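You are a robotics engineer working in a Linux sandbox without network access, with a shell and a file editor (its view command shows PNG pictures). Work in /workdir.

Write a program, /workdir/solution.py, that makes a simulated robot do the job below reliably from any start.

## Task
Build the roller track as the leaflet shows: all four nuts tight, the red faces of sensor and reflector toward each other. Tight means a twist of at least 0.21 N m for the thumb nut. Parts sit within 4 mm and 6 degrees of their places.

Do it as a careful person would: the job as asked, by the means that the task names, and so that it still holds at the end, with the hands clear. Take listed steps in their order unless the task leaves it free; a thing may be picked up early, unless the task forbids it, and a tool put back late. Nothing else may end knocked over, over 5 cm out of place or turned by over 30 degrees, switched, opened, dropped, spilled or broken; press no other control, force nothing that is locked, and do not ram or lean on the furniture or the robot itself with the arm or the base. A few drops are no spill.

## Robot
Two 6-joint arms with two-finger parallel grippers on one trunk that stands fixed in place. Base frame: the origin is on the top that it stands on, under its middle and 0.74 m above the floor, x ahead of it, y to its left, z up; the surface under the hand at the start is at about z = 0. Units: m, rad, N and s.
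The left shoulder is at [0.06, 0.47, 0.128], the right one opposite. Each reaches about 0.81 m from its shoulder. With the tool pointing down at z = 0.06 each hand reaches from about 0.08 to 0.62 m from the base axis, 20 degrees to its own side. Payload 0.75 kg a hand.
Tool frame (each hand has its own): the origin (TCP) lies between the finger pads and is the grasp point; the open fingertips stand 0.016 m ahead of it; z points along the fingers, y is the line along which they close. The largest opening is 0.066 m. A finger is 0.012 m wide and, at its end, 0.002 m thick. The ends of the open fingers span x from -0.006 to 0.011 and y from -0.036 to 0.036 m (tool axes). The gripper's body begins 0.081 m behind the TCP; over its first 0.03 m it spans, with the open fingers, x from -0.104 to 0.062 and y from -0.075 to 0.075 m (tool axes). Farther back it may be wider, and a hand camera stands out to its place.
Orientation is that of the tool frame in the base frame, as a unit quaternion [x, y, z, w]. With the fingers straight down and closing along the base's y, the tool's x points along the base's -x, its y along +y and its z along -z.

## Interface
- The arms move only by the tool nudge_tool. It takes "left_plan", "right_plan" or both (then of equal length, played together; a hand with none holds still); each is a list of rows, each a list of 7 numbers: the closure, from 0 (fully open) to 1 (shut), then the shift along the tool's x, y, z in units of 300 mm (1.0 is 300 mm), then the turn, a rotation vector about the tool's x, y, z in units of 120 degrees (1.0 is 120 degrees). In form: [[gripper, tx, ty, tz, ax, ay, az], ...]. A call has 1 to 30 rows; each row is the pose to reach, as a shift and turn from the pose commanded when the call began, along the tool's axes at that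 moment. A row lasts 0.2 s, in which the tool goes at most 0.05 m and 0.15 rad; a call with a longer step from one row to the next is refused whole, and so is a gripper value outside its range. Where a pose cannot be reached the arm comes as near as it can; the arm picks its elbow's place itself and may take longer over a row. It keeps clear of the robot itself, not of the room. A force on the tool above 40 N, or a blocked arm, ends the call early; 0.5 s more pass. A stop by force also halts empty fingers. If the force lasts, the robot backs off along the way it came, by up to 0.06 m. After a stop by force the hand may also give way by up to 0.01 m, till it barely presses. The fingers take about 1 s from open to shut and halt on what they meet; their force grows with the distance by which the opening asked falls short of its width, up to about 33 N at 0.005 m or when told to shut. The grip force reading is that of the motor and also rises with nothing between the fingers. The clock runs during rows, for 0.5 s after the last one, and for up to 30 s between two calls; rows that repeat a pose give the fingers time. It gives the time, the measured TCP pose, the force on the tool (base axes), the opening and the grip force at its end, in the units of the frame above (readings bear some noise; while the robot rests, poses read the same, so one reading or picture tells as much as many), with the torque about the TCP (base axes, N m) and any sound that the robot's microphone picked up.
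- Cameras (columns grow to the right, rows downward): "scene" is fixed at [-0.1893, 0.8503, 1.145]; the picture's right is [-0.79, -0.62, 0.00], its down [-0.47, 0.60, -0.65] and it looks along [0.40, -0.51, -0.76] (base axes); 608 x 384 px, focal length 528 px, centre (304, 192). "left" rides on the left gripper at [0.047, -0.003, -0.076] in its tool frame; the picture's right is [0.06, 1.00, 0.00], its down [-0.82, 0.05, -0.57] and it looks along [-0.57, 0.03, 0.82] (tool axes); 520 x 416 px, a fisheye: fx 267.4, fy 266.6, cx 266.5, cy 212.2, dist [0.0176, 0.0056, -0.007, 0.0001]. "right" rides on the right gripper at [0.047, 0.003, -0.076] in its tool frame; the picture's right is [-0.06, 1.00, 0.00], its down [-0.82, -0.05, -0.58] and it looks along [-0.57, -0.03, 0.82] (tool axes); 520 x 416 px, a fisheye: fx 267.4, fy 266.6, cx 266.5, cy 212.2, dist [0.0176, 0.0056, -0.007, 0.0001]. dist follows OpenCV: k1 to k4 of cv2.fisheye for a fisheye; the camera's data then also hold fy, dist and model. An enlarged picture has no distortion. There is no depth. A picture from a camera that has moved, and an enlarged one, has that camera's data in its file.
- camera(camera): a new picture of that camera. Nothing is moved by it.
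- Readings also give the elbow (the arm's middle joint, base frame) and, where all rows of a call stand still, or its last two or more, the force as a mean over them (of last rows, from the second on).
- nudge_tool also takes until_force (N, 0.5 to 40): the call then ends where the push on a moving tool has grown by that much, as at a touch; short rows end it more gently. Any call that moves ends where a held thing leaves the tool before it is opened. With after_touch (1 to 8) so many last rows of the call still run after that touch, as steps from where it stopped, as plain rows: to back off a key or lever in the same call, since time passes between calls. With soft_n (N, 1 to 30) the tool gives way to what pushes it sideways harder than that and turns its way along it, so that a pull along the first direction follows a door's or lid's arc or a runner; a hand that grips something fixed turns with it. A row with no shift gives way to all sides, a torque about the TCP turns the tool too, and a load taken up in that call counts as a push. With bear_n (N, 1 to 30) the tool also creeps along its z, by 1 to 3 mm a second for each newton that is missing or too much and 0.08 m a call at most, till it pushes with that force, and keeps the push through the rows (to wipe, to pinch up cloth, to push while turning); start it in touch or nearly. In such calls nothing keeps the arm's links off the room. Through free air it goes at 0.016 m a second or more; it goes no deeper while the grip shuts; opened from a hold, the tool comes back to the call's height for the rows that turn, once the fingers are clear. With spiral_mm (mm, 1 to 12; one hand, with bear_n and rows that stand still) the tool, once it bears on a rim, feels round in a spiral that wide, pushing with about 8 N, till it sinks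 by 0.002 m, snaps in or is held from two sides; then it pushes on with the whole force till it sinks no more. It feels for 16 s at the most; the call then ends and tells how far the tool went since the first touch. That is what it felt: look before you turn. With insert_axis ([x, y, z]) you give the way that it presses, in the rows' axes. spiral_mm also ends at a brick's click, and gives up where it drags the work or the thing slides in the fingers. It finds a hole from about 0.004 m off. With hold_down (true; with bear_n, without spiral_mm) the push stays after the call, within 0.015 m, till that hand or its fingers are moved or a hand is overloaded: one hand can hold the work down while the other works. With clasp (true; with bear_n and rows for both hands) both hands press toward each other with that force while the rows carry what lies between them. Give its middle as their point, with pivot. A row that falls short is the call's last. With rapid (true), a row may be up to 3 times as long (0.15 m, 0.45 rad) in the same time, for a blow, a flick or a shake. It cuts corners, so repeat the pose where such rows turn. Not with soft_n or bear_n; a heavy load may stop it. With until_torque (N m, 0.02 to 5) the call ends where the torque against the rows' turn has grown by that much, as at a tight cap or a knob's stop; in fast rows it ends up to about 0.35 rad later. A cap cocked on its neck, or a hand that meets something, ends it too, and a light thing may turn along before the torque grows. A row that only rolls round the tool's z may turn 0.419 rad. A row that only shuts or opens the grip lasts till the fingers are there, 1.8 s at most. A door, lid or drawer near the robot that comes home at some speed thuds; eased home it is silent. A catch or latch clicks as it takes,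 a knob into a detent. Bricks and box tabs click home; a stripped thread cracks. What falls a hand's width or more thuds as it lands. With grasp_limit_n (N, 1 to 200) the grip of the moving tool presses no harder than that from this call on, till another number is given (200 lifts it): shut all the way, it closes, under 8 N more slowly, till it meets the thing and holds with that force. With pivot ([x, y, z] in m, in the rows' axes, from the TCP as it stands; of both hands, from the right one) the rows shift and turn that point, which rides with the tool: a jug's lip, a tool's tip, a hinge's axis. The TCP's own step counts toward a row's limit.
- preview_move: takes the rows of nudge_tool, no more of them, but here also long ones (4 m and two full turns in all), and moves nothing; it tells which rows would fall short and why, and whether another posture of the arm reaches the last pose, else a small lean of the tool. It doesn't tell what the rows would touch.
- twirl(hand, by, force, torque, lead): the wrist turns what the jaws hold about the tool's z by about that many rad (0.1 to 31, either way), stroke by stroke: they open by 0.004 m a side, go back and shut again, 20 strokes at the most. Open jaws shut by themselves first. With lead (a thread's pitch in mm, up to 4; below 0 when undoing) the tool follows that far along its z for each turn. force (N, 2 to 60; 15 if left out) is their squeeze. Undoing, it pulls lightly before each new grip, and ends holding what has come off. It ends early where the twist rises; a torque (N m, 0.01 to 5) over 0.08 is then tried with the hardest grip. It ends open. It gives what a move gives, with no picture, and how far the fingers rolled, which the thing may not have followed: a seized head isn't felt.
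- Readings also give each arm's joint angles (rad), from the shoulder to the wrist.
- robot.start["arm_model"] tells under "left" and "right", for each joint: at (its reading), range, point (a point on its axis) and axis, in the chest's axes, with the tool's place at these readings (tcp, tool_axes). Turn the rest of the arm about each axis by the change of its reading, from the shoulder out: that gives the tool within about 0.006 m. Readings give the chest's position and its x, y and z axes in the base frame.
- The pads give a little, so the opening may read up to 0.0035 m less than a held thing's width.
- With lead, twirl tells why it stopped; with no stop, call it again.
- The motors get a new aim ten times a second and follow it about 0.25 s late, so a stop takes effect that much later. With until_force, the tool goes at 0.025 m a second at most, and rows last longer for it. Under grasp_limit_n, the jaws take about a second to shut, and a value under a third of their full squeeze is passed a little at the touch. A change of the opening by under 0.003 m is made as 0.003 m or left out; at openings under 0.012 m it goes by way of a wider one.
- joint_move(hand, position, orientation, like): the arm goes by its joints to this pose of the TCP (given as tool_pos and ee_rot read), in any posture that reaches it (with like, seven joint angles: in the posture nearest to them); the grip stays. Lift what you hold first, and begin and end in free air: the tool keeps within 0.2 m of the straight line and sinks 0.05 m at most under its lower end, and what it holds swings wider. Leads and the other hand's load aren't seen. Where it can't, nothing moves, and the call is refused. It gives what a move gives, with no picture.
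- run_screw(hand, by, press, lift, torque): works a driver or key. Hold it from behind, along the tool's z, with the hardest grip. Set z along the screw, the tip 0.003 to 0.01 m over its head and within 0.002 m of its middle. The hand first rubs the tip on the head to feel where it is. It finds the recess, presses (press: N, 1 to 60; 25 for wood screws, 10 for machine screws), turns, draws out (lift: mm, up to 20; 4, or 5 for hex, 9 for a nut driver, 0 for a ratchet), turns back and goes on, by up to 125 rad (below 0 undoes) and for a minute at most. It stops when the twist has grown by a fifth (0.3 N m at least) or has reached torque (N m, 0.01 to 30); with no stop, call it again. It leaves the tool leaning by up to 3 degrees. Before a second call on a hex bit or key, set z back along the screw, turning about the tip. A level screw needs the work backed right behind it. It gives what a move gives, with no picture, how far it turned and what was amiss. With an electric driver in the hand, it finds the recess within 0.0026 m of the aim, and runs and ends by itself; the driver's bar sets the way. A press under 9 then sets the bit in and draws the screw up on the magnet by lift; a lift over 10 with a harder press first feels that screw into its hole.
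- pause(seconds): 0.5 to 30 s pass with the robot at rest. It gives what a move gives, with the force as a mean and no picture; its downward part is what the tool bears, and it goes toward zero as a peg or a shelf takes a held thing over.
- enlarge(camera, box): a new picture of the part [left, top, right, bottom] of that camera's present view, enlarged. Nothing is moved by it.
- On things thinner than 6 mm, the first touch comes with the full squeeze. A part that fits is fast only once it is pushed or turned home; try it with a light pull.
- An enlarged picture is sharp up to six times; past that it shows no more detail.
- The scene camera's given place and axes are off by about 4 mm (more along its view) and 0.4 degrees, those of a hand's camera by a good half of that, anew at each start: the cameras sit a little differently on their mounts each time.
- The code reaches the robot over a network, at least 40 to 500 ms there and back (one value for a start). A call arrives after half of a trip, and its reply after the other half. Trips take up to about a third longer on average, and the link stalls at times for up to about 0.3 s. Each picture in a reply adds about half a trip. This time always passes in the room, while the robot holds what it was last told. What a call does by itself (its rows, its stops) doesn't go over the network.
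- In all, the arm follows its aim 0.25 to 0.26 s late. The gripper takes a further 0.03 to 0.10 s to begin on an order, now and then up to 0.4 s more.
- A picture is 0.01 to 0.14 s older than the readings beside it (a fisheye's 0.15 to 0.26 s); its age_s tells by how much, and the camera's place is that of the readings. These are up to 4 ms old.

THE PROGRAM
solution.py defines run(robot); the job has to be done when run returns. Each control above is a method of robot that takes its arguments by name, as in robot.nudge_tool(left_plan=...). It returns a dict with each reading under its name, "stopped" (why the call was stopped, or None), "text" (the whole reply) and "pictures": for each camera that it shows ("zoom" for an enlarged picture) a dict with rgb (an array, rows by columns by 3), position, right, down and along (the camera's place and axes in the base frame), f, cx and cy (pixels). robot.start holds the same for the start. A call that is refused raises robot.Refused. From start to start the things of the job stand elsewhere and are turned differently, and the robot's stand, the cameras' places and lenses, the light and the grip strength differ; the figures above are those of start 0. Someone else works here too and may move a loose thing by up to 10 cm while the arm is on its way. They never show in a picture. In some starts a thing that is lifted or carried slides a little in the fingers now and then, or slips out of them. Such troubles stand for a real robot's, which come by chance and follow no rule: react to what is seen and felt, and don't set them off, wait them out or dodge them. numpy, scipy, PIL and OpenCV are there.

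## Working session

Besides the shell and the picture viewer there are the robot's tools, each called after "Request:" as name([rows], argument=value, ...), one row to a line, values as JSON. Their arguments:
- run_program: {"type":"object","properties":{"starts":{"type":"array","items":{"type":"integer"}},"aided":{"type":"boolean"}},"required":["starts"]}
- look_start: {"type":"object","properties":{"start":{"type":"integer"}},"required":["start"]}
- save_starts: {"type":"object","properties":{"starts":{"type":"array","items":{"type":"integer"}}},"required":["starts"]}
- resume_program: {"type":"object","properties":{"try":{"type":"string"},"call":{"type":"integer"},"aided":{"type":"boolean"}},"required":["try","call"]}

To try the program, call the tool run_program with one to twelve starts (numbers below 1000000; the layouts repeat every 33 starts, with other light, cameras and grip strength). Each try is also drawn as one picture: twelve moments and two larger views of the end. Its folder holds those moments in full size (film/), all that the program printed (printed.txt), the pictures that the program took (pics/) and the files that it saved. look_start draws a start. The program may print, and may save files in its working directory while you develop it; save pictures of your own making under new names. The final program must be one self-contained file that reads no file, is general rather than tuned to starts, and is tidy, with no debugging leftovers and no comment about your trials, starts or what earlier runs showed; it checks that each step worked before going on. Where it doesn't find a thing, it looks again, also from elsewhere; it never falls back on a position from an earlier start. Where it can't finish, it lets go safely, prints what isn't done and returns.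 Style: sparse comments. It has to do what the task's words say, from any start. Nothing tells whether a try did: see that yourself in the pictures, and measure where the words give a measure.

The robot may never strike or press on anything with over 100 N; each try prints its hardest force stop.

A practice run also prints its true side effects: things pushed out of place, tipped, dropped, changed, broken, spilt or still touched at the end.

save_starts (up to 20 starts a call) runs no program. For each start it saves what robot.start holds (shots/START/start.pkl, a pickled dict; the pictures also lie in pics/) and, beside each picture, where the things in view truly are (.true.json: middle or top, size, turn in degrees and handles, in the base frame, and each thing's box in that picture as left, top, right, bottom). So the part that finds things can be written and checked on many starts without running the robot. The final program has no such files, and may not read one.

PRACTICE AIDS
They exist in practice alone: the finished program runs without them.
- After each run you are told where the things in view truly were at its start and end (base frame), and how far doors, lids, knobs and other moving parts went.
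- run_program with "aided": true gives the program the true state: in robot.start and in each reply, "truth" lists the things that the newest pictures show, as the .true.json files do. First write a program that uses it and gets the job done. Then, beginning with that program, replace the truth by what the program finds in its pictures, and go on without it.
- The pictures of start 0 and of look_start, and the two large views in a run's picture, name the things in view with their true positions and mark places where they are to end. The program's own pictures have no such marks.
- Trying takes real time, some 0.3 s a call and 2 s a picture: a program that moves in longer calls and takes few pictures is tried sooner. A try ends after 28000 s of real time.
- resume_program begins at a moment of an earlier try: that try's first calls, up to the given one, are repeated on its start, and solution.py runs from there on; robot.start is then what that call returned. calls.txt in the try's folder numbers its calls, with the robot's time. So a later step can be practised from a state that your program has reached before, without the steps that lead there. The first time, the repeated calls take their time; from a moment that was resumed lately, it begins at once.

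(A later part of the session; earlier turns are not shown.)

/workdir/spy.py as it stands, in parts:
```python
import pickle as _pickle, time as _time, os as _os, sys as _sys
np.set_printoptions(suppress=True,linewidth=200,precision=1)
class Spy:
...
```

Request:
run_program(starts=[0,2,3,5,7,9,12,13,17,22,24,25])

```text
start 0: the program ran to its end; ended at 753 s after 351 calls; force stops 0; side effects: none; picture: runs/028_start0/film.png
truly, at the start (base frame, m): slotted rail middle [0.329, 0.251, 0.02], turned 0.0 degrees; guide strip middle [0.36, 0.35, 0.008], turned 2.0 degrees; slotted rail middle [0.344, 0.286, 0.02], turned 1.0 degrees; guide strip middle [0.323, 0.411, 0.008], turned 6.0 degrees; plain roller middle [0.26, -0.35, 0.024], turned -96.0 degrees; plain roller middle [0.377, -0.509, 0.014], turned 81.0 degrees; plain roller middle [0.105, 0.031, 0.014], turned 171.0 degrees; brake roller middle [0.271, -0.254, 0.024], turned -96.0 degrees; plain roller middle [0.266, -0.302, 0.024], turned -96.0 degrees; light sensor middle [0.492, 0.506, 0.038], turned 142.0 degrees; reflector middle [0.491, 0.144, 0.038], turned 67.0 degrees; end stop middle [0.316, 0.468, 0.031], turned 98.0 degrees; thumb nut middle [0.441, -0.34, 0.009], turned -122.0 degrees; thumb nut middle [0.437, -0.201, 0.009], turned 154.0 degrees; thumb nut middle [0.48, -0.417, 0.009], turned 19.0 degrees; roller cradle middle [0.266, -0.302, 0.014], turned -96.0 degrees
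truly, at the end (base frame, m): slotted rail middle [0.438, 0.047, 0.032], turned 90.0 degrees; guide strip middle [0.36, 0.35, 0.008], turned 2.0 degrees; slotted rail middle [0.262, 0.047, 0.032], turned -90.0 degrees; guide strip middle [0.323, 0.411, 0.008], turned 6.0 degrees; plain roller middle [0.351, 0.095, 0.042], turned 90.0 degrees; plain roller middle [0.445, -0.502, 0.014], turned 81.0 degrees; plain roller middle [0.351, 0.143, 0.042], turned 90.0 degrees; brake roller middle [0.348, -0.001, 0.042], turned 90.0 degrees; plain roller middle [0.35, 0.047, 0.042], turned 90.0 degrees; light sensor middle [0.492, 0.506, 0.038], turned 142.0 degrees; reflector middle [0.491, 0.144, 0.038], turned 67.0 degrees; end stop middle [0.316, 0.468, 0.031], turned 98.0 degrees; thumb nut middle [0.441, -0.34, 0.009], turned -122.0 degrees; thumb nut middle [0.437, -0.201, 0.009], turned 154.0 degrees; thumb nut middle [0.48, -0.417, 0.009], turned 19.0 degrees; thumb nut middle [0.561, -0.423, 0.009], turned -162.0 degrees
EXC Failed('no way was found to fit the roller 5')
['roller 5', 'far strip', 'near strip', 'nut 1', 'nut 2', 'nut 3', 'nut 4', 'end stop', 'sensor', 'reflector'] 12
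calls 351 pics 119 t 753.1 real 1411 cpu 242

start 2: the program ran to its end; ended at 729 s after 354 calls; force stops 0; side effects: none; picture: runs/028_start2/film.png
truly, at the start (base frame, m): slotted rail middle [0.387, 0.307, 0.02], turned 1.0 degrees; guide strip middle [0.359, 0.39, 0.008], turned 1.0 degrees; slotted rail middle [0.418, 0.349, 0.02], turned 0.0 degrees; guide strip middle [0.347, 0.446, 0.008], turned -5.0 degrees; plain roller middle [0.371, 0.037, 0.026], turned -48.0 degrees; plain roller middle [0.297, -0.393, 0.024], turned -98.0 degrees; plain roller middle [0.237, -0.118, 0.025], turned -69.0 degrees; brake roller middle [0.316, -0.251, 0.024], turned -98.0 degrees; plain roller middle [0.31, -0.298, 0.024], turned -98.0 degrees; light sensor middle [0.324, 0.509, 0.038], turned 146.0 degrees; reflector middle [0.619, 0.411, 0.038], turned 106.0 degrees; end stop middle [0.376, 0.562, 0.031], turned 92.0 degrees; thumb nut middle [0.526, -0.409, 0.009], turned -160.0 degrees; thumb nut middle [0.609, -0.251, 0.009], turned -8.0 degrees; thumb nut middle [0.475, -0.22, 0.009], turned -11.0 degrees; thumb nut middle [0.552, -0.311, 0.009], turned 107.0 degrees
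truly, at the end (base frame, m): slotted rail middle [0.438, 0.097, 0.032], turned -90.0 degrees; guide strip middle [0.359, 0.39, 0.008], turned 1.0 degrees; slotted rail middle [0.262, 0.097, 0.032], turned -90.0 degrees; guide strip middle [0.347, 0.446, 0.008], turned -5.0 degrees; plain roller middle [0.351, 0.145, 0.042], turned -90.0 degrees; plain roller middle [0.174, -0.007, 0.014], turned -7.0 degrees; plain roller middle [0.351, 0.193, 0.042], turned 90.0 degrees; brake roller middle [0.349, 0.049, 0.042], turned 90.0 degrees; plain roller middle [0.351, 0.097, 0.042], turned -90.0 degrees; light sensor middle [0.324, 0.509, 0.038], turned 146.0 degrees; reflector middle [0.619, 0.411, 0.038], turned 106.0 degrees; thumb nut middle [0.526, -0.409, 0.009], turned -160.0 degrees; thumb nut middle [0.609, -0.251, 0.009], turned -8.0 degrees; thumb nut middle [0.475, -0.22, 0.009], turned -11.0 degrees; thumb nut middle [0.552, -0.311, 0.009], turned 107.0 degrees; lip balm tub middle [0.284, 0.628, 0.042], turned -99.0 degrees
EXC Failed('no way was found to fit the roller 5')
['roller 5', 'far strip', 'near strip', 'nut 1', 'nut 2', 'nut 3', 'nut 4', 'end stop', 'sensor', 'reflector'] 11
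calls 354 pics 115 t 729.0 real 1254 cpu 202

start 3: the program ran to its end; ended at 1943 s after 845 calls; force stops 0; side effects: none; picture: runs/028_start3/film.png
truly, at the start (base frame, m): slotted rail middle [0.22, -0.011, 0.02], turned 94.0 degrees; guide strip middle [0.38, 0.249, 0.008], turned 0.0 degrees; slotted rail middle [0.38, 0.197, 0.02], turned 0.0 degrees; guide strip middle [0.38, 0.301, 0.008], turned 0.0 degrees; plain roller middle [0.351, -0.343, 0.02], turned -52.0 degrees; plain roller middle [0.299, -0.593, 0.017], turned -32.0 degrees; plain roller middle [0.339, -0.156, 0.026], turned -39.0 degrees; brake roller middle [0.542, -0.522, 0.014], turned -172.0 degrees; plain roller middle [0.333, -0.428, 0.024], turned -90.0 degrees; light sensor middle [0.471, 0.16, 0.038], turned -18.0 degrees; reflector middle [0.37, 0.339, 0.038], turned 178.0 degrees; end stop middle [0.559, 0.429, 0.031], turned 61.0 degrees; thumb nut middle [0.477, -0.027, 0.009], turned 25.0 degrees; thumb nut middle [0.479, -0.331, 0.009], turned -15.0 degrees; thumb nut middle [0.478, -0.19, 0.009], turned 53.0 degrees; thumb nut middle [0.537, -0.334, 0.009], turned -66.0 degrees
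truly, at the end (base frame, m): slotted rail middle [0.438, -0.052, 0.032], turned 90.0 degrees; guide strip middle [0.262, -0.052, 0.06], turned 90.0 degrees; slotted rail middle [0.262, -0.053, 0.032], turned 90.0 degrees; guide strip middle [0.438, -0.053, 0.06], turned 90.0 degrees; plain roller middle [0.348, -0.053, 0.042], turned -90.0 degrees; plain roller middle [0.348, -0.005, 0.042], turned -90.0 degrees; plain roller middle [0.35, 0.043, 0.042], turned 90.0 degrees; brake roller middle [0.348, -0.1, 0.042], turned 90.0 degrees; plain roller middle [0.35, -0.149, 0.042], turned -90.0 degrees; light sensor middle [0.471, 0.16, 0.038], turned -18.0 degrees; reflector middle [0.37, 0.339, 0.038], turned 178.0 degrees; end stop middle [0.559, 0.429, 0.031], turned 61.0 degrees; thumb nut middle [0.477, -0.027, 0.009], turned 25.0 degrees; thumb nut middle [0.438, 0.072, 0.077], turned -14.0 degrees; thumb nut middle [0.262, 0.073, 0.077], turned -13.0 degrees; thumb nut middle [0.438, -0.178, 0.077], turned -136.0 degrees
EXC Failed('no way was found to fit the nut 4')
['nut 4', 'end stop', 'sensor', 'reflector'] 9
calls 845 pics 152 t 1942.5 real 2309 cpu 241

start 5: the program ran to its end; ended at 538 s after 320 calls; force stops 0; side effects: none; picture: runs/028_start5/film.png
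truly, at the start (base frame, m): slotted rail middle [0.357, 0.042, 0.02], turned 4.0 degrees; guide strip middle [0.36, 0.179, 0.008], turned -178.0 degrees; slotted rail middle [0.393, 0.102, 0.02], turned -2.0 degrees; guide strip middle [0.197, 0.273, 0.008], turned -11.0 degrees; plain roller middle [0.308, -0.558, 0.024], turned -97.0 degrees; plain roller middle [0.309, -0.712, 0.014], turned 66.0 degrees; plain roller middle [0.275, -0.128, 0.026], turned 123.0 degrees; brake roller middle [0.319, -0.463, 0.024], turned -97.0 degrees; plain roller middle [0.367, -0.266, 0.026], turned 103.0 degrees; light sensor middle [0.38, 0.271, 0.038], turned -107.0 degrees; reflector middle [0.657, 0.197, 0.038], turned 87.0 degrees; end stop middle [0.479, 0.275, 0.031], turned 141.0 degrees; thumb nut middle [0.524, -0.469, 0.009], turned -173.0 degrees; thumb nut middle [0.485, -0.615, 0.009], turned 125.0 degrees; thumb nut middle [0.585, -0.474, 0.009], turned 60.0 degrees; thumb nut middle [0.65, -0.555, 0.009], turned 57.0 degrees
truly, at the end (base frame, m): slotted rail middle [0.438, -0.152, 0.032], turned 90.0 degrees; guide strip middle [0.36, 0.179, 0.008], turned -178.0 degrees; slotted rail middle [0.389, 0.081, 0.009], turned -5.0 degrees; guide strip middle [0.197, 0.273, 0.008], turned -11.0 degrees; plain roller middle [0.308, -0.558, 0.024], turned -97.0 degrees; plain roller middle [0.309, -0.712, 0.014], turned 66.0 degrees; plain roller middle [0.144, -0.209, 0.014], turned 1.0 degrees; brake roller middle [0.319, -0.463, 0.024], turned -97.0 degrees; plain roller middle [0.093, -0.125, 0.014], turned 150.0 degrees; light sensor middle [0.38, 0.271, 0.038], turned -107.0 degrees; reflector middle [0.657, 0.197, 0.038], turned 87.0 degrees; end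 stop middle [0.479, 0.275, 0.031], turned 141.0 degrees; thumb nut middle [0.524, -0.469, 0.009], turned -173.0 degrees; thumb nut middle [0.485, -0.615, 0.009], turned 125.0 degrees; thumb nut middle [0.585, -0.474, 0.009], turned 60.0 degrees; thumb nut middle [0.65, -0.555, 0.009], turned 57.0 degrees
EXC Failed('a rail was not in sight')
['near rail', 'roller 1', 'roller 2', 'roller 3', 'roller 4', 'roller 5', 'far strip', 'near strip', 'nut 1', 'nut 2', 'nut 3', 'nut 4', 'end stop', 'sensor', 'reflector'] 7
calls 320 pics 134 t 537.6 real 970 cpu 124

start 7: the program ran to its end; ended at 2419 s after 1003 calls; force stops 0; side effects: none; picture: runs/028_start7/film.png
truly, at the start (base frame, m): slotted rail middle [0.346, 0.017, 0.02], turned -3.0 degrees; guide strip middle [0.377, 0.144, 0.008], turned 5.0 degrees; slotted rail middle [0.273, 0.087, 0.02], turned 3.0 degrees; guide strip middle [0.352, 0.227, 0.008], turned 4.0 degrees; plain roller middle [0.327, -0.555, 0.024], turned -93.0 degrees; plain roller middle [0.617, -0.621, 0.014], turned 16.0 degrees; plain roller middle [0.288, -0.183, 0.026], turned -133.0 degrees; brake roller middle [0.332, -0.459, 0.024], turned -93.0 degrees; plain roller middle [0.329, -0.507, 0.024], turned -93.0 degrees; light sensor middle [0.476, -0.124, 0.038], turned 141.0 degrees; reflector middle [0.637, 0.087, 0.038], turned -22.0 degrees; end stop middle [0.122, 0.261, 0.031], turned -17.0 degrees; thumb nut middle [0.486, -0.632, 0.009], turned -41.0 degrees; thumb nut middle [0.131, -0.295, 0.009], turned -83.0 degrees; thumb nut middle [0.508, -0.701, 0.009], turned -5.0 degrees; thumb nut middle [0.473, -0.526, 0.009], turned -80.0 degrees
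truly, at the end (base frame, m): slotted rail middle [0.438, -0.152, 0.032], turned 90.0 degrees; guide strip middle [0.262, -0.153, 0.06], turned -90.0 degrees; slotted rail middle [0.262, -0.153, 0.032], turned -90.0 degrees; guide strip middle [0.438, -0.153, 0.06], turned -90.0 degrees; plain roller middle [0.35, -0.104, 0.042], turned 90.0 degrees; plain roller middle [0.348, -0.249, 0.042], turned 90.0 degrees; plain roller middle [0.349, -0.056, 0.042], turned 90.0 degrees; brake roller middle [0.351, -0.2, 0.042], turned 90.0 degrees; plain roller middle [0.35, -0.152, 0.042], turned 90.0 degrees; light sensor middle [0.438, -0.331, 0.05], turned -89.0 degrees; reflector middle [0.262, -0.331, 0.05], turned -90.0 degrees; end stop middle [0.351, -0.36, 0.043], turned -90.0 degrees; thumb nut middle [0.262, -0.277, 0.077], turned -43.0 degrees; thumb nut middle [0.262, -0.027, 0.077], turned 105.0 degrees; thumb nut middle [0.438, -0.277, 0.077], turned -51.0 degrees; thumb nut middle [0.438, -0.027, 0.077], turned -56.0 degrees
[] 1
calls 1003 pics 194 t 2419.3 real 2662 cpu 239

start 9: the program ran to its end; ended at 2689 s after 1253 calls; force stops 0; side effects: none; picture: runs/028_start9/film.png
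truly, at the start (base frame, m): slotted rail middle [0.124, -0.219, 0.02], turned 52.0 degrees; guide strip middle [0.326, 0.045, 0.008], turned 3.0 degrees; slotted rail middle [0.412, -0.005, 0.02], turned -2.0 degrees; guide strip middle [0.382, 0.096, 0.008], turned 0.0 degrees; plain roller middle [0.333, -0.676, 0.024], turned -90.0 degrees; plain roller middle [0.333, -0.724, 0.024], turned -90.0 degrees; plain roller middle [0.333, -0.532, 0.024], turned -90.0 degrees; brake roller middle [0.333, -0.58, 0.024], turned -90.0 degrees; plain roller middle [0.373, -0.418, 0.026], turned 146.0 degrees; light sensor middle [0.379, 0.152, 0.038], turned 14.0 degrees; reflector middle [0.698, 0.056, 0.038], turned 49.0 degrees; end stop middle [0.128, 0.159, 0.031], turned -122.0 degrees; thumb nut middle [0.206, -0.398, 0.009], turned -106.0 degrees; thumb nut middle [0.417, -0.809, 0.009], turned 62.0 degrees; thumb nut middle [0.556, -0.705, 0.009], turned -124.0 degrees; thumb nut middle [0.492, -0.605, 0.009], turned -99.0 degrees
truly, at the end (base frame, m): slotted rail middle [0.438, -0.253, 0.032], turned -90.0 degrees; guide strip middle [0.438, -0.253, 0.06], turned -90.0 degrees; slotted rail middle [0.262, -0.252, 0.032], turned 90.0 degrees; guide strip middle [0.262, -0.252, 0.06], turned -90.0 degrees; plain roller middle [0.349, -0.252, 0.042], turned -90.0 degrees; plain roller middle [0.35, -0.157, 0.042], turned -90.0 degrees; plain roller middle [0.349, -0.204, 0.042], turned -90.0 degrees; brake roller middle [0.349, -0.301, 0.042], turned -90.0 degrees; plain roller middle [0.349, -0.348, 0.042], turned 90.0 degrees; light sensor middle [0.438, -0.431, 0.05], turned -90.0 degrees; reflector middle [0.168, 0.004, 0.011], turned -61.0 degrees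; end stop middle [0.35, -0.46, 0.043], turned -90.0 degrees; thumb nut middle [0.262, -0.378, 0.077], turned -141.0 degrees; thumb nut middle [0.438, -0.128, 0.077], turned 166.0 degrees; thumb nut middle [0.438, -0.378, 0.077], turned -78.0 degrees; thumb nut middle [0.262, -0.127, 0.077], turned 134.0 degrees
EXC Lost('the reflector is not where it should be')
['reflector'] 8
calls 1253 pics 268 t 2688.9 real 2933 cpu 394

start 12: the program ran to its end; ended at 1595 s after 870 calls; force stops 45, the hardest at 51 N; side effects: rt roller3 is still touched; picture: runs/028_start12/film.png
truly, at the start (base frame, m): slotted rail middle [0.32, 0.223, 0.02], turned -5.0 degrees; guide strip middle [0.35, 0.351, 0.008], turned 2.0 degrees; slotted rail middle [0.42, 0.308, 0.02], turned 1.0 degrees; guide strip middle [0.382, 0.399, 0.008], turned -1.0 degrees; plain roller middle [0.344, -0.409, 0.024], turned -90.0 degrees; plain roller middle [0.344, -0.457, 0.024], turned -90.0 degrees; plain roller middle [0.345, -0.265, 0.024], turned -90.0 degrees; brake roller middle [0.344, -0.313, 0.024], turned -90.0 degrees; plain roller middle [0.335, -0.072, 0.026], turned 149.0 degrees; light sensor middle [0.56, 0.382, 0.038], turned 79.0 degrees; reflector middle [0.218, 0.377, 0.038], turned -138.0 degrees; end stop middle [0.382, 0.458, 0.031], turned 74.0 degrees; thumb nut middle [0.473, -0.276, 0.009], turned -178.0 degrees; thumb nut middle [0.203, -0.523, 0.009], turned -110.0 degrees; leaflet middle [0.608, -0.071, 0.133], turned -91.0 degrees; roller cradle middle [0.344, -0.361, 0.014], turned -90.0 degrees
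truly, at the end (base frame, m): slotted rail middle [0.438, 0.047, 0.032], turned -90.0 degrees; guide strip middle [0.35, 0.351, 0.008], turned 2.0 degrees; slotted rail middle [0.262, 0.047, 0.032], turned -90.0 degrees; guide strip middle [0.382, 0.399, 0.008], turned -1.0 degrees; plain roller middle [0.352, 0.047, 0.042], turned -90.0 degrees; plain roller middle [0.352, 0.096, 0.042], turned 90.0 degrees; plain roller middle [0.354, -0.022, 0.026], turned 128.0 degrees; brake roller middle [0.335, -0.023, 0.098], turned -97.0 degrees; plain roller middle [0.351, 0.144, 0.042], turned -90.0 degrees; light sensor middle [0.56, 0.382, 0.038], turned 79.0 degrees; reflector middle [0.218, 0.377, 0.038], turned -138.0 degrees; end stop middle [0.382, 0.458, 0.031], turned 74.0 degrees; thumb nut middle [0.535, -0.436, 0.009], turned 73.0 degrees; thumb nut middle [0.203, -0.523, 0.009], turned -110.0 degrees; lip balm tub middle [0.284, 0.578, 0.042], turned -99.0 degrees; lip balm tub middle [0.35, 0.578, 0.042], turned -90.0 degrees
EXC Failed('the right arm was stopped: stopped in row 3 (right hand): the force on the tool passed its limit at 47 N (the readings are from after the stop); the commanded pose is now the measured one')
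PARK Failed('the right arm was stopped: stopped in row 4 (right hand): the force on the tool passed its limit at 40 N (the readings are from after the stop); the commanded pose is now the measured one')
['roller 4', 'roller 5', 'far strip', 'near strip', 'nut 1', 'nut 2', 'nut 3', 'nut 4', 'end stop', 'sensor', 'reflector'] 14
calls 870 pics 263 t 1594.8 real 2191 cpu 288

start 13: the program ran to its end; ended at 695 s after 335 calls; force stops 0; side effects: none; picture: runs/028_start13/film.png
truly, at the start (base frame, m): slotted rail middle [0.309, 0.222, 0.02], turned -4.0 degrees; guide strip middle [0.375, 0.354, 0.008], turned -2.0 degrees; slotted rail middle [0.306, 0.298, 0.02], turned -3.0 degrees; guide strip middle [0.651, 0.384, 0.008], turned 106.0 degrees; plain roller middle [0.314, -0.074, 0.026], turned 148.0 degrees; plain roller middle [0.333, -0.435, 0.024], turned -98.0 degrees; plain roller middle [0.359, -0.245, 0.024], turned -98.0 degrees; brake roller middle [0.352, -0.292, 0.024], turned -98.0 degrees; plain roller middle [0.278, -0.531, 0.014], turned 95.0 degrees; light sensor middle [0.425, 0.493, 0.038], turned 75.0 degrees; reflector middle [0.492, 0.16, 0.038], turned -111.0 degrees; end stop middle [0.305, 0.453, 0.031], turned -161.0 degrees; thumb nut middle [0.639, -0.251, 0.009], turned 174.0 degrees; thumb nut middle [0.498, -0.274, 0.009], turned 115.0 degrees; thumb nut middle [0.645, -0.314, 0.009], turned -169.0 degrees; thumb nut middle [0.53, -0.477, 0.009], turned -71.0 degrees
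truly, at the end (base frame, m): slotted rail middle [0.262, 0.048, 0.032], turned 90.0 degrees; guide strip middle [0.375, 0.354, 0.008], turned -2.0 degrees; slotted rail middle [0.438, 0.047, 0.032], turned -90.0 degrees; guide strip middle [0.651, 0.384, 0.008], turned 106.0 degrees; plain roller middle [0.351, 0.143, 0.042], turned 90.0 degrees; plain roller middle [0.342, -0.437, 0.032], turned -97.0 degrees; plain roller middle [0.161, 0.012, 0.014], turned 0.0 degrees; brake roller middle [0.353, -0.293, 0.024], turned -98.0 degrees; plain roller middle [0.278, -0.531, 0.014], turned 95.0 degrees; light sensor middle [0.425, 0.493, 0.038], turned 75.0 degrees; end stop middle [0.305, 0.453, 0.031], turned -161.0 degrees; thumb nut middle [0.639, -0.251, 0.009], turned 174.0 degrees; thumb nut middle [0.498, -0.274, 0.009], turned 115.0 degrees; thumb nut middle [0.645, -0.314, 0.009], turned -169.0 degrees; thumb nut middle [0.53, -0.477, 0.009], turned -71.0 degrees; lip balm tub middle [0.284, 0.578, 0.042], turned -99.0 degrees
EXC Lost('the roller is not where it should be')
['roller 2', 'roller 3', 'roller 4', 'roller 5', 'far strip', 'near strip', 'nut 1', 'nut 2', 'nut 3', 'nut 4', 'end stop', 'sensor', 'reflector'] 8
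calls 335 pics 112 t 694.8 real 1384 cpu 238

start 17: the program ran to its end; ended at 774 s after 357 calls; force stops 0; side effects: none; picture: runs/028_start17/film.png
truly, at the start (base frame, m): slotted rail middle [0.346, 0.267, 0.02], turned 0.0 degrees; guide strip middle [0.345, 0.391, 0.008], turned 2.0 degrees; slotted rail middle [0.49, 0.33, 0.02], turned 10.0 degrees; guide strip middle [0.39, 0.45, 0.008], turned -2.0 degrees; plain roller middle [0.323, -0.318, 0.024], turned -89.0 degrees; plain roller middle [0.323, -0.366, 0.024], turned -89.0 degrees; plain roller middle [0.322, 0.049, 0.026], turned -122.0 degrees; brake roller middle [0.409, -0.457, 0.014], turned 93.0 degrees; plain roller middle [0.357, -0.208, 0.02], turned -28.0 degrees; light sensor middle [0.615, 0.404, 0.038], turned 82.0 degrees; reflector middle [0.624, 0.468, 0.038], turned 10.0 degrees; end stop middle [0.437, 0.53, 0.031], turned 47.0 degrees; thumb nut middle [0.481, -0.251, 0.009], turned -155.0 degrees; thumb nut middle [0.476, 0.152, 0.009], turned 162.0 degrees; thumb nut middle [0.561, -0.296, 0.009], turned -76.0 degrees; thumb nut middle [0.541, -0.217, 0.009], turned -138.0 degrees
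truly, at the end (base frame, m): slotted rail middle [0.262, 0.097, 0.032], turned -90.0 degrees; guide strip middle [0.345, 0.391, 0.008], turned 2.0 degrees; slotted rail middle [0.437, 0.097, 0.032], turned -90.0 degrees; guide strip middle [0.39, 0.45, 0.008], turned -2.0 degrees; plain roller middle [0.176, -0.006, 0.014], turned 0.0 degrees; plain roller middle [0.35, 0.145, 0.042], turned -90.0 degrees; plain roller middle [0.351, 0.193, 0.042], turned -90.0 degrees; brake roller middle [0.349, 0.05, 0.042], turned 90.0 degrees; plain roller middle [0.349, 0.097, 0.042], turned -90.0 degrees; light sensor middle [0.615, 0.404, 0.038], turned 82.0 degrees; reflector middle [0.624, 0.468, 0.038], turned 10.0 degrees; end stop middle [0.437, 0.53, 0.031], turned 47.0 degrees; thumb nut middle [0.481, -0.251, 0.009], turned -155.0 degrees; thumb nut middle [0.476, 0.152, 0.009], turned 162.0 degrees; thumb nut middle [0.561, -0.296, 0.009], turned -76.0 degrees; thumb nut middle [0.541, -0.217, 0.009], turned -138.0 degrees
EXC Failed('no way was found to fit the roller 5')
['roller 5', 'far strip', 'near strip', 'nut 1', 'nut 2', 'nut 3', 'nut 4', 'end stop', 'sensor', 'reflector'] 10
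calls 357 pics 115 t 774.0 real 1361 cpu 236

start 22: the program ran to its end; ended at 2624 s after 1279 calls; force stops 0; side effects: none; picture: runs/028_start22/film.png
truly, at the start (base frame, m): slotted rail middle [0.372, 0.287, 0.02], turned 171.0 degrees; guide strip middle [0.381, 0.413, 0.008], turned -179.0 degrees; slotted rail middle [0.383, 0.358, 0.02], turned -4.0 degrees; guide strip middle [0.423, 0.462, 0.008], turned -4.0 degrees; plain roller middle [0.381, -0.246, 0.02], turned -5.0 degrees; plain roller middle [0.333, -0.374, 0.024], turned -90.0 degrees; plain roller middle [0.482, -0.093, 0.014], turned -3.0 degrees; brake roller middle [0.368, -0.462, 0.014], turned -73.0 degrees; plain roller middle [0.345, 0.037, 0.026], turned 108.0 degrees; light sensor middle [0.479, 0.211, 0.038], turned 129.0 degrees; reflector middle [0.168, 0.562, 0.038], turned -92.0 degrees; end stop middle [0.647, 0.52, 0.031], turned -59.0 degrees; thumb nut middle [0.562, -0.392, 0.009], turned -96.0 degrees; thumb nut middle [0.528, -0.327, 0.009], turned 53.0 degrees; thumb nut middle [0.197, -0.104, 0.009], turned 171.0 degrees; thumb nut middle [0.482, -0.235, 0.009], turned -21.0 degrees
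truly, at the end (base frame, m): slotted rail middle [0.438, 0.097, 0.032], turned -90.0 degrees; guide strip middle [0.262, 0.097, 0.06], turned 90.0 degrees; slotted rail middle [0.261, 0.097, 0.032], turned -90.0 degrees; guide strip middle [0.438, 0.097, 0.06], turned 90.0 degrees; plain roller middle [0.35, 0.097, 0.042], turned -90.0 degrees; plain roller middle [0.35, 0.146, 0.042], turned 90.0 degrees; plain roller middle [0.348, 0.001, 0.042], turned -90.0 degrees; brake roller middle [0.349, 0.049, 0.042], turned -90.0 degrees; plain roller middle [0.351, 0.192, 0.042], turned 90.0 degrees; light sensor middle [0.438, -0.08, 0.05], turned -89.0 degrees; reflector middle [0.262, -0.08, 0.05], turned -91.0 degrees; end stop middle [0.35, -0.11, 0.043], turned -90.0 degrees; thumb nut middle [0.262, -0.027, 0.077], turned -20.0 degrees; thumb nut middle [0.262, 0.223, 0.077], turned -19.0 degrees; thumb nut middle [0.438, 0.223, 0.077], turned -112.0 degrees; thumb nut middle [0.438, -0.027, 0.077], turned 10.0 degrees
[] 6
calls 1279 pics 272 t 2623.7 real 2933 cpu 340

start 24: the program ran to its end; ended at 466 s after 252 calls; force stops 0; side effects: none; picture: runs/028_start24/film.png
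truly, at the start (base frame, m): slotted rail middle [0.258, 0.213, 0.02], turned 20.0 degrees; guide strip middle [0.38, 0.349, 0.008], turned 0.0 degrees; slotted rail middle [0.341, 0.309, 0.02], turned 2.0 degrees; guide strip middle [0.341, 0.422, 0.008], turned 1.0 degrees; plain roller middle [0.134, -0.132, 0.014], turned -161.0 degrees; plain roller middle [0.291, -0.494, 0.018], turned -145.0 degrees; plain roller middle [0.309, -0.249, 0.024], turned -89.0 degrees; brake roller middle [0.31, -0.297, 0.024], turned -89.0 degrees; plain roller middle [0.346, -0.07, 0.026], turned -9.0 degrees; light sensor middle [0.58, 0.417, 0.038], turned -17.0 degrees; reflector middle [0.515, 0.57, 0.038], turned 168.0 degrees; end stop middle [0.35, 0.488, 0.031], turned -80.0 degrees; thumb nut middle [0.482, -0.039, 0.009], turned 147.0 degrees; thumb nut middle [0.495, -0.309, 0.009], turned -180.0 degrees; thumb nut middle [0.68, -0.266, 0.009], turned 129.0 degrees; thumb nut middle [0.658, -0.391, 0.009], turned -115.0 degrees
truly, at the end (base frame, m): slotted rail middle [0.262, 0.047, 0.032], turned -90.0 degrees; guide strip middle [0.38, 0.349, 0.008], turned 0.0 degrees; slotted rail middle [0.438, 0.047, 0.032], turned 90.0 degrees; guide strip middle [0.341, 0.422, 0.008], turned 1.0 degrees; plain roller middle [0.349, 0.095, 0.042], turned -90.0 degrees; plain roller middle [0.291, -0.494, 0.018], turned -145.0 degrees; plain roller middle [0.35, 0.047, 0.042], turned 90.0 degrees; brake roller middle [0.349, 0.0, 0.042], turned -90.0 degrees; plain roller middle [0.351, 0.143, 0.042], turned 90.0 degrees; light sensor middle [0.58, 0.417, 0.038], turned -17.0 degrees; reflector middle [0.515, 0.57, 0.038], turned 168.0 degrees; end stop middle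 [0.35, 0.488, 0.031], turned -80.0 degrees; thumb nut middle [0.482, -0.039, 0.009], turned 147.0 degrees; thumb nut middle [0.495, -0.309, 0.009], turned -180.0 degrees; thumb nut middle [0.68, -0.266, 0.009], turned 129.0 degrees; thumb nut middle [0.658, -0.391, 0.009], turned -115.0 degrees
EXC Failed('no way was found to fit the roller 5')
['roller 5', 'far strip', 'near strip', 'nut 1', 'nut 2', 'nut 3', 'nut 4', 'end stop', 'sensor', 'reflector'] 8
calls 252 pics 85 t 466.3 real 981 cpu 138

start 25: the program ran to its end; ended at 3156 s after 1552 calls; force stops 0; side effects: none; picture: runs/028_start25/film.png
truly, at the start (base frame, m): slotted rail middle [0.386, 0.154, 0.02], turned -2.0 degrees; guide strip middle [0.38, 0.249, 0.008], turned 0.0 degrees; slotted rail middle [0.373, 0.2, 0.02], turned 2.0 degrees; guide strip middle [0.624, 0.282, 0.008], turned -74.0 degrees; plain roller middle [0.185, -0.245, 0.014], turned 46.0 degrees; plain roller middle [0.333, -0.524, 0.024], turned -90.0 degrees; plain roller middle [0.392, -0.061, 0.026], turned -161.0 degrees; brake roller middle [0.333, -0.38, 0.024], turned -90.0 degrees; plain roller middle [0.333, -0.428, 0.024], turned -90.0 degrees; light sensor middle [0.399, 0.303, 0.038], turned 175.0 degrees; reflector middle [0.541, 0.349, 0.038], turned -122.0 degrees; end stop middle [0.172, 0.283, 0.031], turned 140.0 degrees; thumb nut middle [0.582, -0.577, 0.009], turned -143.0 degrees; thumb nut middle [0.545, -0.43, 0.009], turned -96.0 degrees; thumb nut middle [0.484, -0.491, 0.009], turned -108.0 degrees; thumb nut middle [0.35, -0.598, 0.009], turned -178.0 degrees
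truly, at the end (base frame, m): slotted rail middle [0.438, -0.053, 0.032], turned -90.0 degrees; guide strip middle [0.438, -0.053, 0.06], turned -90.0 degrees; slotted rail middle [0.262, -0.053, 0.032], turned 90.0 degrees; guide strip middle [0.262, -0.053, 0.06], turned -90.0 degrees; plain roller middle [0.352, -0.053, 0.042], turned -90.0 degrees; plain roller middle [0.35, -0.005, 0.042], turned -90.0 degrees; plain roller middle [0.35, 0.043, 0.042], turned 90.0 degrees; brake roller middle [0.35, -0.1, 0.042], turned -90.0 degrees; plain roller middle [0.35, -0.149, 0.042], turned -90.0 degrees; light sensor middle [0.438, -0.23, 0.05], turned -90.0 degrees; reflector middle [0.262, -0.231, 0.05], turned -89.0 degrees; end stop middle [0.35, -0.259, 0.043], turned 90.0 degrees; thumb nut middle [0.262, -0.177, 0.077], turned -107.0 degrees; thumb nut middle [0.438, -0.177, 0.077], turned 28.0 degrees; thumb nut middle [0.438, 0.073, 0.077], turned -170.0 degrees; thumb nut middle [0.262, 0.073, 0.077], turned -115.0 degrees
[] 4
calls 1552 pics 311 t 3155.7 real 3324 cpu 329
```

```bash
cd /workdir; for s in 0 2 3 5 7 9 13 17 22 24 25; do echo "-- $s"; grep -a "FAILED\|found" runs/028_start$s/log.txt | cut -c1-110 | uniq -f1 -c | sed 's/^ *//'; done
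```

```text
-- 0
1 117 FAILED the roller is not where it should be
1 127 found roller [ 0.5 -0.   0. ] 0.65
1 150 FAILED the roller is not where it should be
1 157 found roller [0.1 0.  0. ] 0.69
1 211 FAILED the roller is not where it should be
1 218 found roller [ 0.2 -0.   0. ] 0.73
1 250 FAILED the roller is not where it should be
1 254 found roller [ 0.4 -0.5  0. ] 0.56
1 258 FAILED the roller is not where it should be
1 293 found roller [ 0.2 -0.   0. ] 0.7
7 350 FAILED no way was found to fit the roller 5
1     raise Failed("no way was found to fit the " + seat.name)
1 <run_path>.Failed: no way was found to fit the roller 5
-- 2
1 157 FAILED the roller is not where it should be
1 167 found roller [0.2 0.1 0. ] 0.69
1 170 FAILED the roller is not where it should be
1 176 found roller [0.5 0.  0. ] 0.63
1 227 FAILED the roller is not where it should be
1 234 found roller [0.2 0.2 0. ] 0.75
1 285 FAILED the roller is not where it should be
1 292 found roller [ 0.1 -0.   0. ] 0.67
7 353 FAILED no way was found to fit the roller 5
1     raise Failed("no way was found to fit the " + seat.name)
1 <run_path>.Failed: no way was found to fit the roller 5
-- 3
1 138 FAILED the roller is not where it should be
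1 145 found roller [ 0.1 -0.   0. ] 0.72
1 544 FAILED the nut is not where it should be
1 554 found nut [ 0.5 -0.2  0. ] 0.85
7 844 FAILED no way was found to fit the nut 4
1     raise Failed("no way was found to fit the " + seat.name)
1 <run_path>.Failed: no way was found to fit the nut 4
-- 5
1 131 FAILED the left arm was stopped: stopped in row 5 (left hand): the held thing left the tool; the commanded
6 190 FAILED a rail was not in sight
-- 7
1 509 FAILED the nut is not where it should be
1 519 found nut [ 0.5 -0.6  0. ] 0.96
-- 9
1 141 FAILED the roller is not where it should be
1 147 found roller [ 0.1 -0.2  0. ] 0.68
1 1077 FAILED the reflector is not where it should be
1 1110 found reflector [0.4 0.3 0. ] 0.44
1 1112 FAILED the reflector is not where it should be
1 1144 found reflector [0.3 0.5 0. ] 0.47
1 1150 FAILED the reflector is not where it should be
1 1157 found reflector [0.4 0.2 0. ] 0.7
1 1163 FAILED the reflector is not where it should be
1 1195 found reflector [0.3 0.5 0. ] 0.47
1 1201 FAILED the reflector is not where it should be
1 1208 found reflector [0.3 0.3 0. ] 0.58
1 1216 FAILED the reflector is not where it should be
1 1248 found reflector [0.3 0.5 0. ] 0.55
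1 1252 FAILED the reflector is not where it should be
-- 13
1 147 FAILED the roller is not where it should be
1 153 found roller [0.1 0.1 0. ] 0.58
3 193 FAILED a pose is out of the right arm's reach
1 241 FAILED the roller is not where it should be
1 274 found roller [ 0.3 -0.4  0. ] 0.57
2 285 FAILED a pose is out of the right arm's reach
1 334 FAILED the roller is not where it should be
-- 17
1 177 FAILED the roller is not where it should be
1 184 found roller [0.5 0.1 0. ] 0.57
1 187 FAILED the roller is not where it should be
1 193 found roller [0.2 0.2 0. ] 0.57
1 291 FAILED the roller is not where it should be
1 298 found roller [ 0.1 -0.   0. ] 0.6
7 356 FAILED no way was found to fit the roller 5
1     raise Failed("no way was found to fit the " + seat.name)
1 <run_path>.Failed: no way was found to fit the roller 5
-- 22
1 140 FAILED the roller is not where it should be
1 150 found roller [0.2 0.3 0. ] 0.66
1 200 FAILED the roller is not where it should be
1 206 found roller [0.1 0.  0. ] 0.6
1 215 FAILED the left arm was stopped: stopped in row 5 (left hand): the held thing left the tool; the commanded
1 222 found roller [0.2 0.  0. ] 0.6
1 272 FAILED the roller is not where it should be
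1 278 found roller [0.1 0.  0. ] 0.57
1 692 FAILED the nut has slipped
1 1071 FAILED the sensor is not where it should be
1 1078 found sensor [ 0.2 -0.   0. ] 0.56
-- 24
1 134 FAILED the roller is not where it should be
1 140 found roller [ 0.1 -0.   0. ] 0.66
7 251 FAILED no way was found to fit the roller 5
1     raise Failed("no way was found to fit the " + seat.name)
1 <run_path>.Failed: no way was found to fit the roller 5
-- 25
1 163 FAILED the roller is not where it should be
1 169 found roller [0.2 0.  0. ] 0.66
1 558 FAILED the near strip doesn't go into its place
1 1374 FAILED the left arm was stopped: stopped in row 4 (left hand): the held thing left the tool; the commande
1 1381 found end stop [0.2 0.3 0. ] 0.81
1 1458 FAILED the sensor is not where it should be
1 1464 found sensor [ 0.2 -0.   0. ] 0.63
```

```bash
cd /workdir; sed -i 's/precision=1/precision=3/' spy.py; grep -av "in hand\|plate\|above\|level" runs/028_start0/log.txt | cut -c1-120 | head -75; ls runs/028_start0 | tr '\n' ' '; cat vw.py
```

```text
55 parts 16
55 == left rail -> far rail 2.3 tilt 16
57 refine rail 142 0.9 [-0.5  0.4 -0.4  0.   0.1  0.2]
59 refine rail 164 0.85 [-0.3  0.7  0.2 -0.1 -1.8  1. ]
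62 grip [-0.6  0.9 -1.  -4.3 -1.8 -4.7] [-0.5  0.7  0.2 -3.1 -1.8 -4.8] 0.018
84 confirm rail 142 0.99 0.99 False [-0.6  0.2 -0.3  0.   0.1 -0.9]
84 == left rail -> near rail 0.0 tilt 0
86 refine rail 122 0.85 [-0.2  0.8 -0.1  0.  -0.3 -0.6]
88 refine rail 154 0.79 [-0.5  0.5 -0.   0.  -0.9  1.2]
91 grip [-0.3 -0.4  0.2  1.1 -1.3 -1. ] [-0.3 -0.2  0.9 -1.  -5.3  4.4] 0.0176
113 confirm rail 120 0.93 0.93 False [-0.3  0.3 -0.2  0.1  0.  -2.1]
113 == left roller -> roller 1 0.4 tilt 0
115 refine roller 62 0.52 [ 0.   0.1 -0.9  0.  -6.3 -6. ]
117 refine roller 89 0.3 [ 0.3 -0.4 -0.4 -0.1  5.3  4.5]
117 FAILED the roller is not where it should be
127 found roller [ 0.5 -0.   0. ] 0.65
127 == right roller -> [ 0.2 -0. ] 3.2 tilt 0
131 refine roller 62 0.43 [ 1.3  0.  -1.   0.  10.8  2.3]
133 refine roller 87 0.74 [ 0.3  0.7  0.1  0.1 -8.3  3. ]
136 grip [ 0.5 -0.4  0.   0.7 -0.9  1.4] [-0.1 -0.1  0.8 -0.3 -1.9  0.1] 0.0266
147 == left roller -> roller 1 0.4 tilt 0
150 refine roller 62 0.0 [ 0.   0.  -0.   0.   0.   0.6]
150 FAILED the roller is not where it should be
157 found roller [0.1 0.  0. ] 0.69
157 == left roller -> roller 1 0.4 tilt 0
160 refine roller 62 0.44 [-0.7 -1.  -0.2 -0.1  0.7  6.5]
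162 refine roller 89 0.34 [ 0.5  0.3 -0.1  0.  -0.1  0.2]
165 grip [-0.9 -0.3 -0.3 -1.1  1.6 -2.3] [-0.6 -0.1 -0.2 -2.7  1.9 -2.7] 0.027
187 confirm roller 76 0.73 0.73 False [  0.1   0.2  -0.9   0.1 -10.   -4.2]
187 == right roller -> [ 0.2 -0. ] 3.2 tilt 0
192 refine roller 60 0.45 [ 1.7  0.4 -0.6  0.   6.7 -2.5]
194 refine roller 86 0.74 [ 0.2  0.6  0.4  0.1 -1.4  5.6]
197 grip [ 1.2 -0.8  0.1  1.4 -4.7  5.4] [ 0.8 -0.6  0.9  3.  -4.2  6.2] 0.027
208 == left roller -> roller 2 0.4 tilt 0
211 refine roller 62 0.3 [-0.9  1.9 -0.4  0.1 -6.   7.3]
211 FAILED the roller is not where it should be
218 found roller [ 0.2 -0.   0. ] 0.73
218 == left roller -> roller 2 0.4 tilt 0
221 refine roller 62 0.51 [ -0.6  -0.6  -1.5  -0.  -14.5  -6. ]
223 refine roller 89 0.3 [ 0.5 -0.4 -0.3 -0.1 -2.5  2.8]
226 grip [ 0.1  0.  -0.7  1.7 -4.6 -0.1] [ 0.8 -0.8  0.1  5.9 -3.9  2.1] 0.0266
246 confirm roller 76 0.62 0.52 False [ -0.   -0.5  -1.1  -0.1 -10.9  -3.6]
246 == right roller -> roller 3 1.8 tilt 16
250 refine roller 47 0.38 [ 0.4  0.3  0.4  0.   7.  -0.4]
250 FAILED the roller is not where it should be
254 found roller [ 0.4 -0.5  0. ] 0.56
254 == right roller -> roller 3 1.8 tilt 16
256 refine roller 47 0.39 [ 0.1  0.8  0.1  0.1  2.8 -1. ]
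258 refine roller 81 0.01 [ 0.  -0.1 -0.  -0.  -0.2  0.3]
258 FAILED the roller is not where it should be
293 found roller [ 0.2 -0.   0. ] 0.7
293 == left roller -> roller 3 0.8 tilt 0
295 refine roller 62 0.63 [ -0.1  -0.1  -1.6   0.  -13.5   1.6]
297 refine roller 89 0.45 [ 0.4 -0.3 -0.6 -0.1  6.2  2.3]
300 grip [-1.4 -0.6 -2.4  0.7 -0.  -1. ] [-1.3 -0.7 -2.   0.1  1.   0.8] 0.0266
320 confirm roller 76 0.71 0.7 False [-0.6  0.5 -0.6  0.1 -5.1 -5.4]
320 == right brake roller -> roller 4 0.8 tilt 8
324 refine brake roller 91 0.83 [ 1.5  0.8 -0.8  0.1  8.7  1.6]
326 refine brake roller 84 0.76 [ 0.1 -0.   0.9 -0.   2.3  1.9]
329 grip [-1.  -0.4  0.4  0.8  0.3 -9.3] [-0.7 -0.5  0.8  2.   1.8 -9.1] 0.027
350 confirm brake roller 76 0.95 0.95 False [-0.7 -0.6 -1.3 -0.2 -0.5 -1.1]
350 FAILED no way was found to fit the roller 5
350 FAILED no way was found to fit the roller 5
350 FAILED no way was found to fit the roller 5
350 FAILED no way was found to fit the roller 5
350 FAILED no way was found to fit the roller 5
350 FAILED no way was found to fit the roller 5
350 FAILED no way was found to fit the roller 5
350 Traceback (most recent call last):
  File "solution.py", line 1965, in run
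    job.build()
    ~~~~~~~~~^^
  File "solution.py", line 1879, in build
    self.step(seat)
    ~~~~~~~~~^^^^^^
calls.pkl calls.txt cp_113.pkl cp_117.pkl cp_147.pkl cp_150.pkl cp_187.pkl cp_208.pkl cp_211.pkl cp_246.pkl cp_250.pkl cp_258.pkl cp_320.pkl cp_350.pkl cp_55.pkl cp_84.pkl film film.png log.txt pics printed.txt solution.py views.pkl from off import *
import sys
def loadviews(d):
    out={}
    for r in pickle.load(open(f'runs/{d}/views.pkl','rb')):
        a=FakeArm(r['arm']); a.offsets,a.mount,a.bench=r['offsets'],r['mount'],r['bench']
        v=object.__new__(View); v.arm=a
        for k in ('q','opening','rgb','focal','centre','dist','on_tool'): setattr(v,k,r[k])
        v.image=cv2.GaussianBlur(v.rgb.astype(np.float32),(0,0),.7); v.update(); v.r=r; out[r['n']]=v
    return out
def studs(eye):
    e=Edges()
    for x,y in STUDS: e.hole(np.array([x,y,STUD_TOP]),.004,12); e.hole(np.array([x,y,PLATE_TOP]),.004,12)
    for x,y in PINS: e.hole(np.array([x,y,PIN_TOP]),.003,8)
    return e
def show(v,sc=2,parts=True):
    im=np.clip((v.rgb/(v.arm.bench if v.arm.bench is not None else 170))**.7*[150,170,150]*1.1,0,255).astype('u1')[...,::-1].copy(); im[v.free==0]=im[v.free==0]*.75
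    im=cv2.resize(im,None,fx=sc,fy=sc,interpolation=cv2.INTER_CUBIC); r=v.r
    draw(v,plate_edges,r['plate'],im,(255,0,0),sc); draw(v,studs,r['plate'],im,(255,0,255),sc)
    if parts:
        for k,T,f in r['parts'] or []: draw(v,Part(k,T).edges,T,im,(0,160,0),sc)
    if r['held']: draw(v,Part(r['held'][0],np.eye(4)).edges,v.tool@inv(r['held'][1]),im,(0,0,255),sc)
    cv2.putText(im,str(r['n']),(4,16),0,.6,(0,255,255),2)
    return im
if __name__=='__main__':
    V=loadviews(sys.argv[1]); sc=float(os.environ.get('SC',1)); N=[int(n) for n in sys.argv[2:]]
    tile([show(V[n],2,not V[n].r['held']) for n in N],min(len(N),int(os.environ.get('COLS',2 if sc>1 else 3))),sc=sc/2)
```

```bash
cd /workdir; SC=1.25 COLS=3 python vw.py 028_start0 115 117 150 211 250 258
```

```text
(no output)
```

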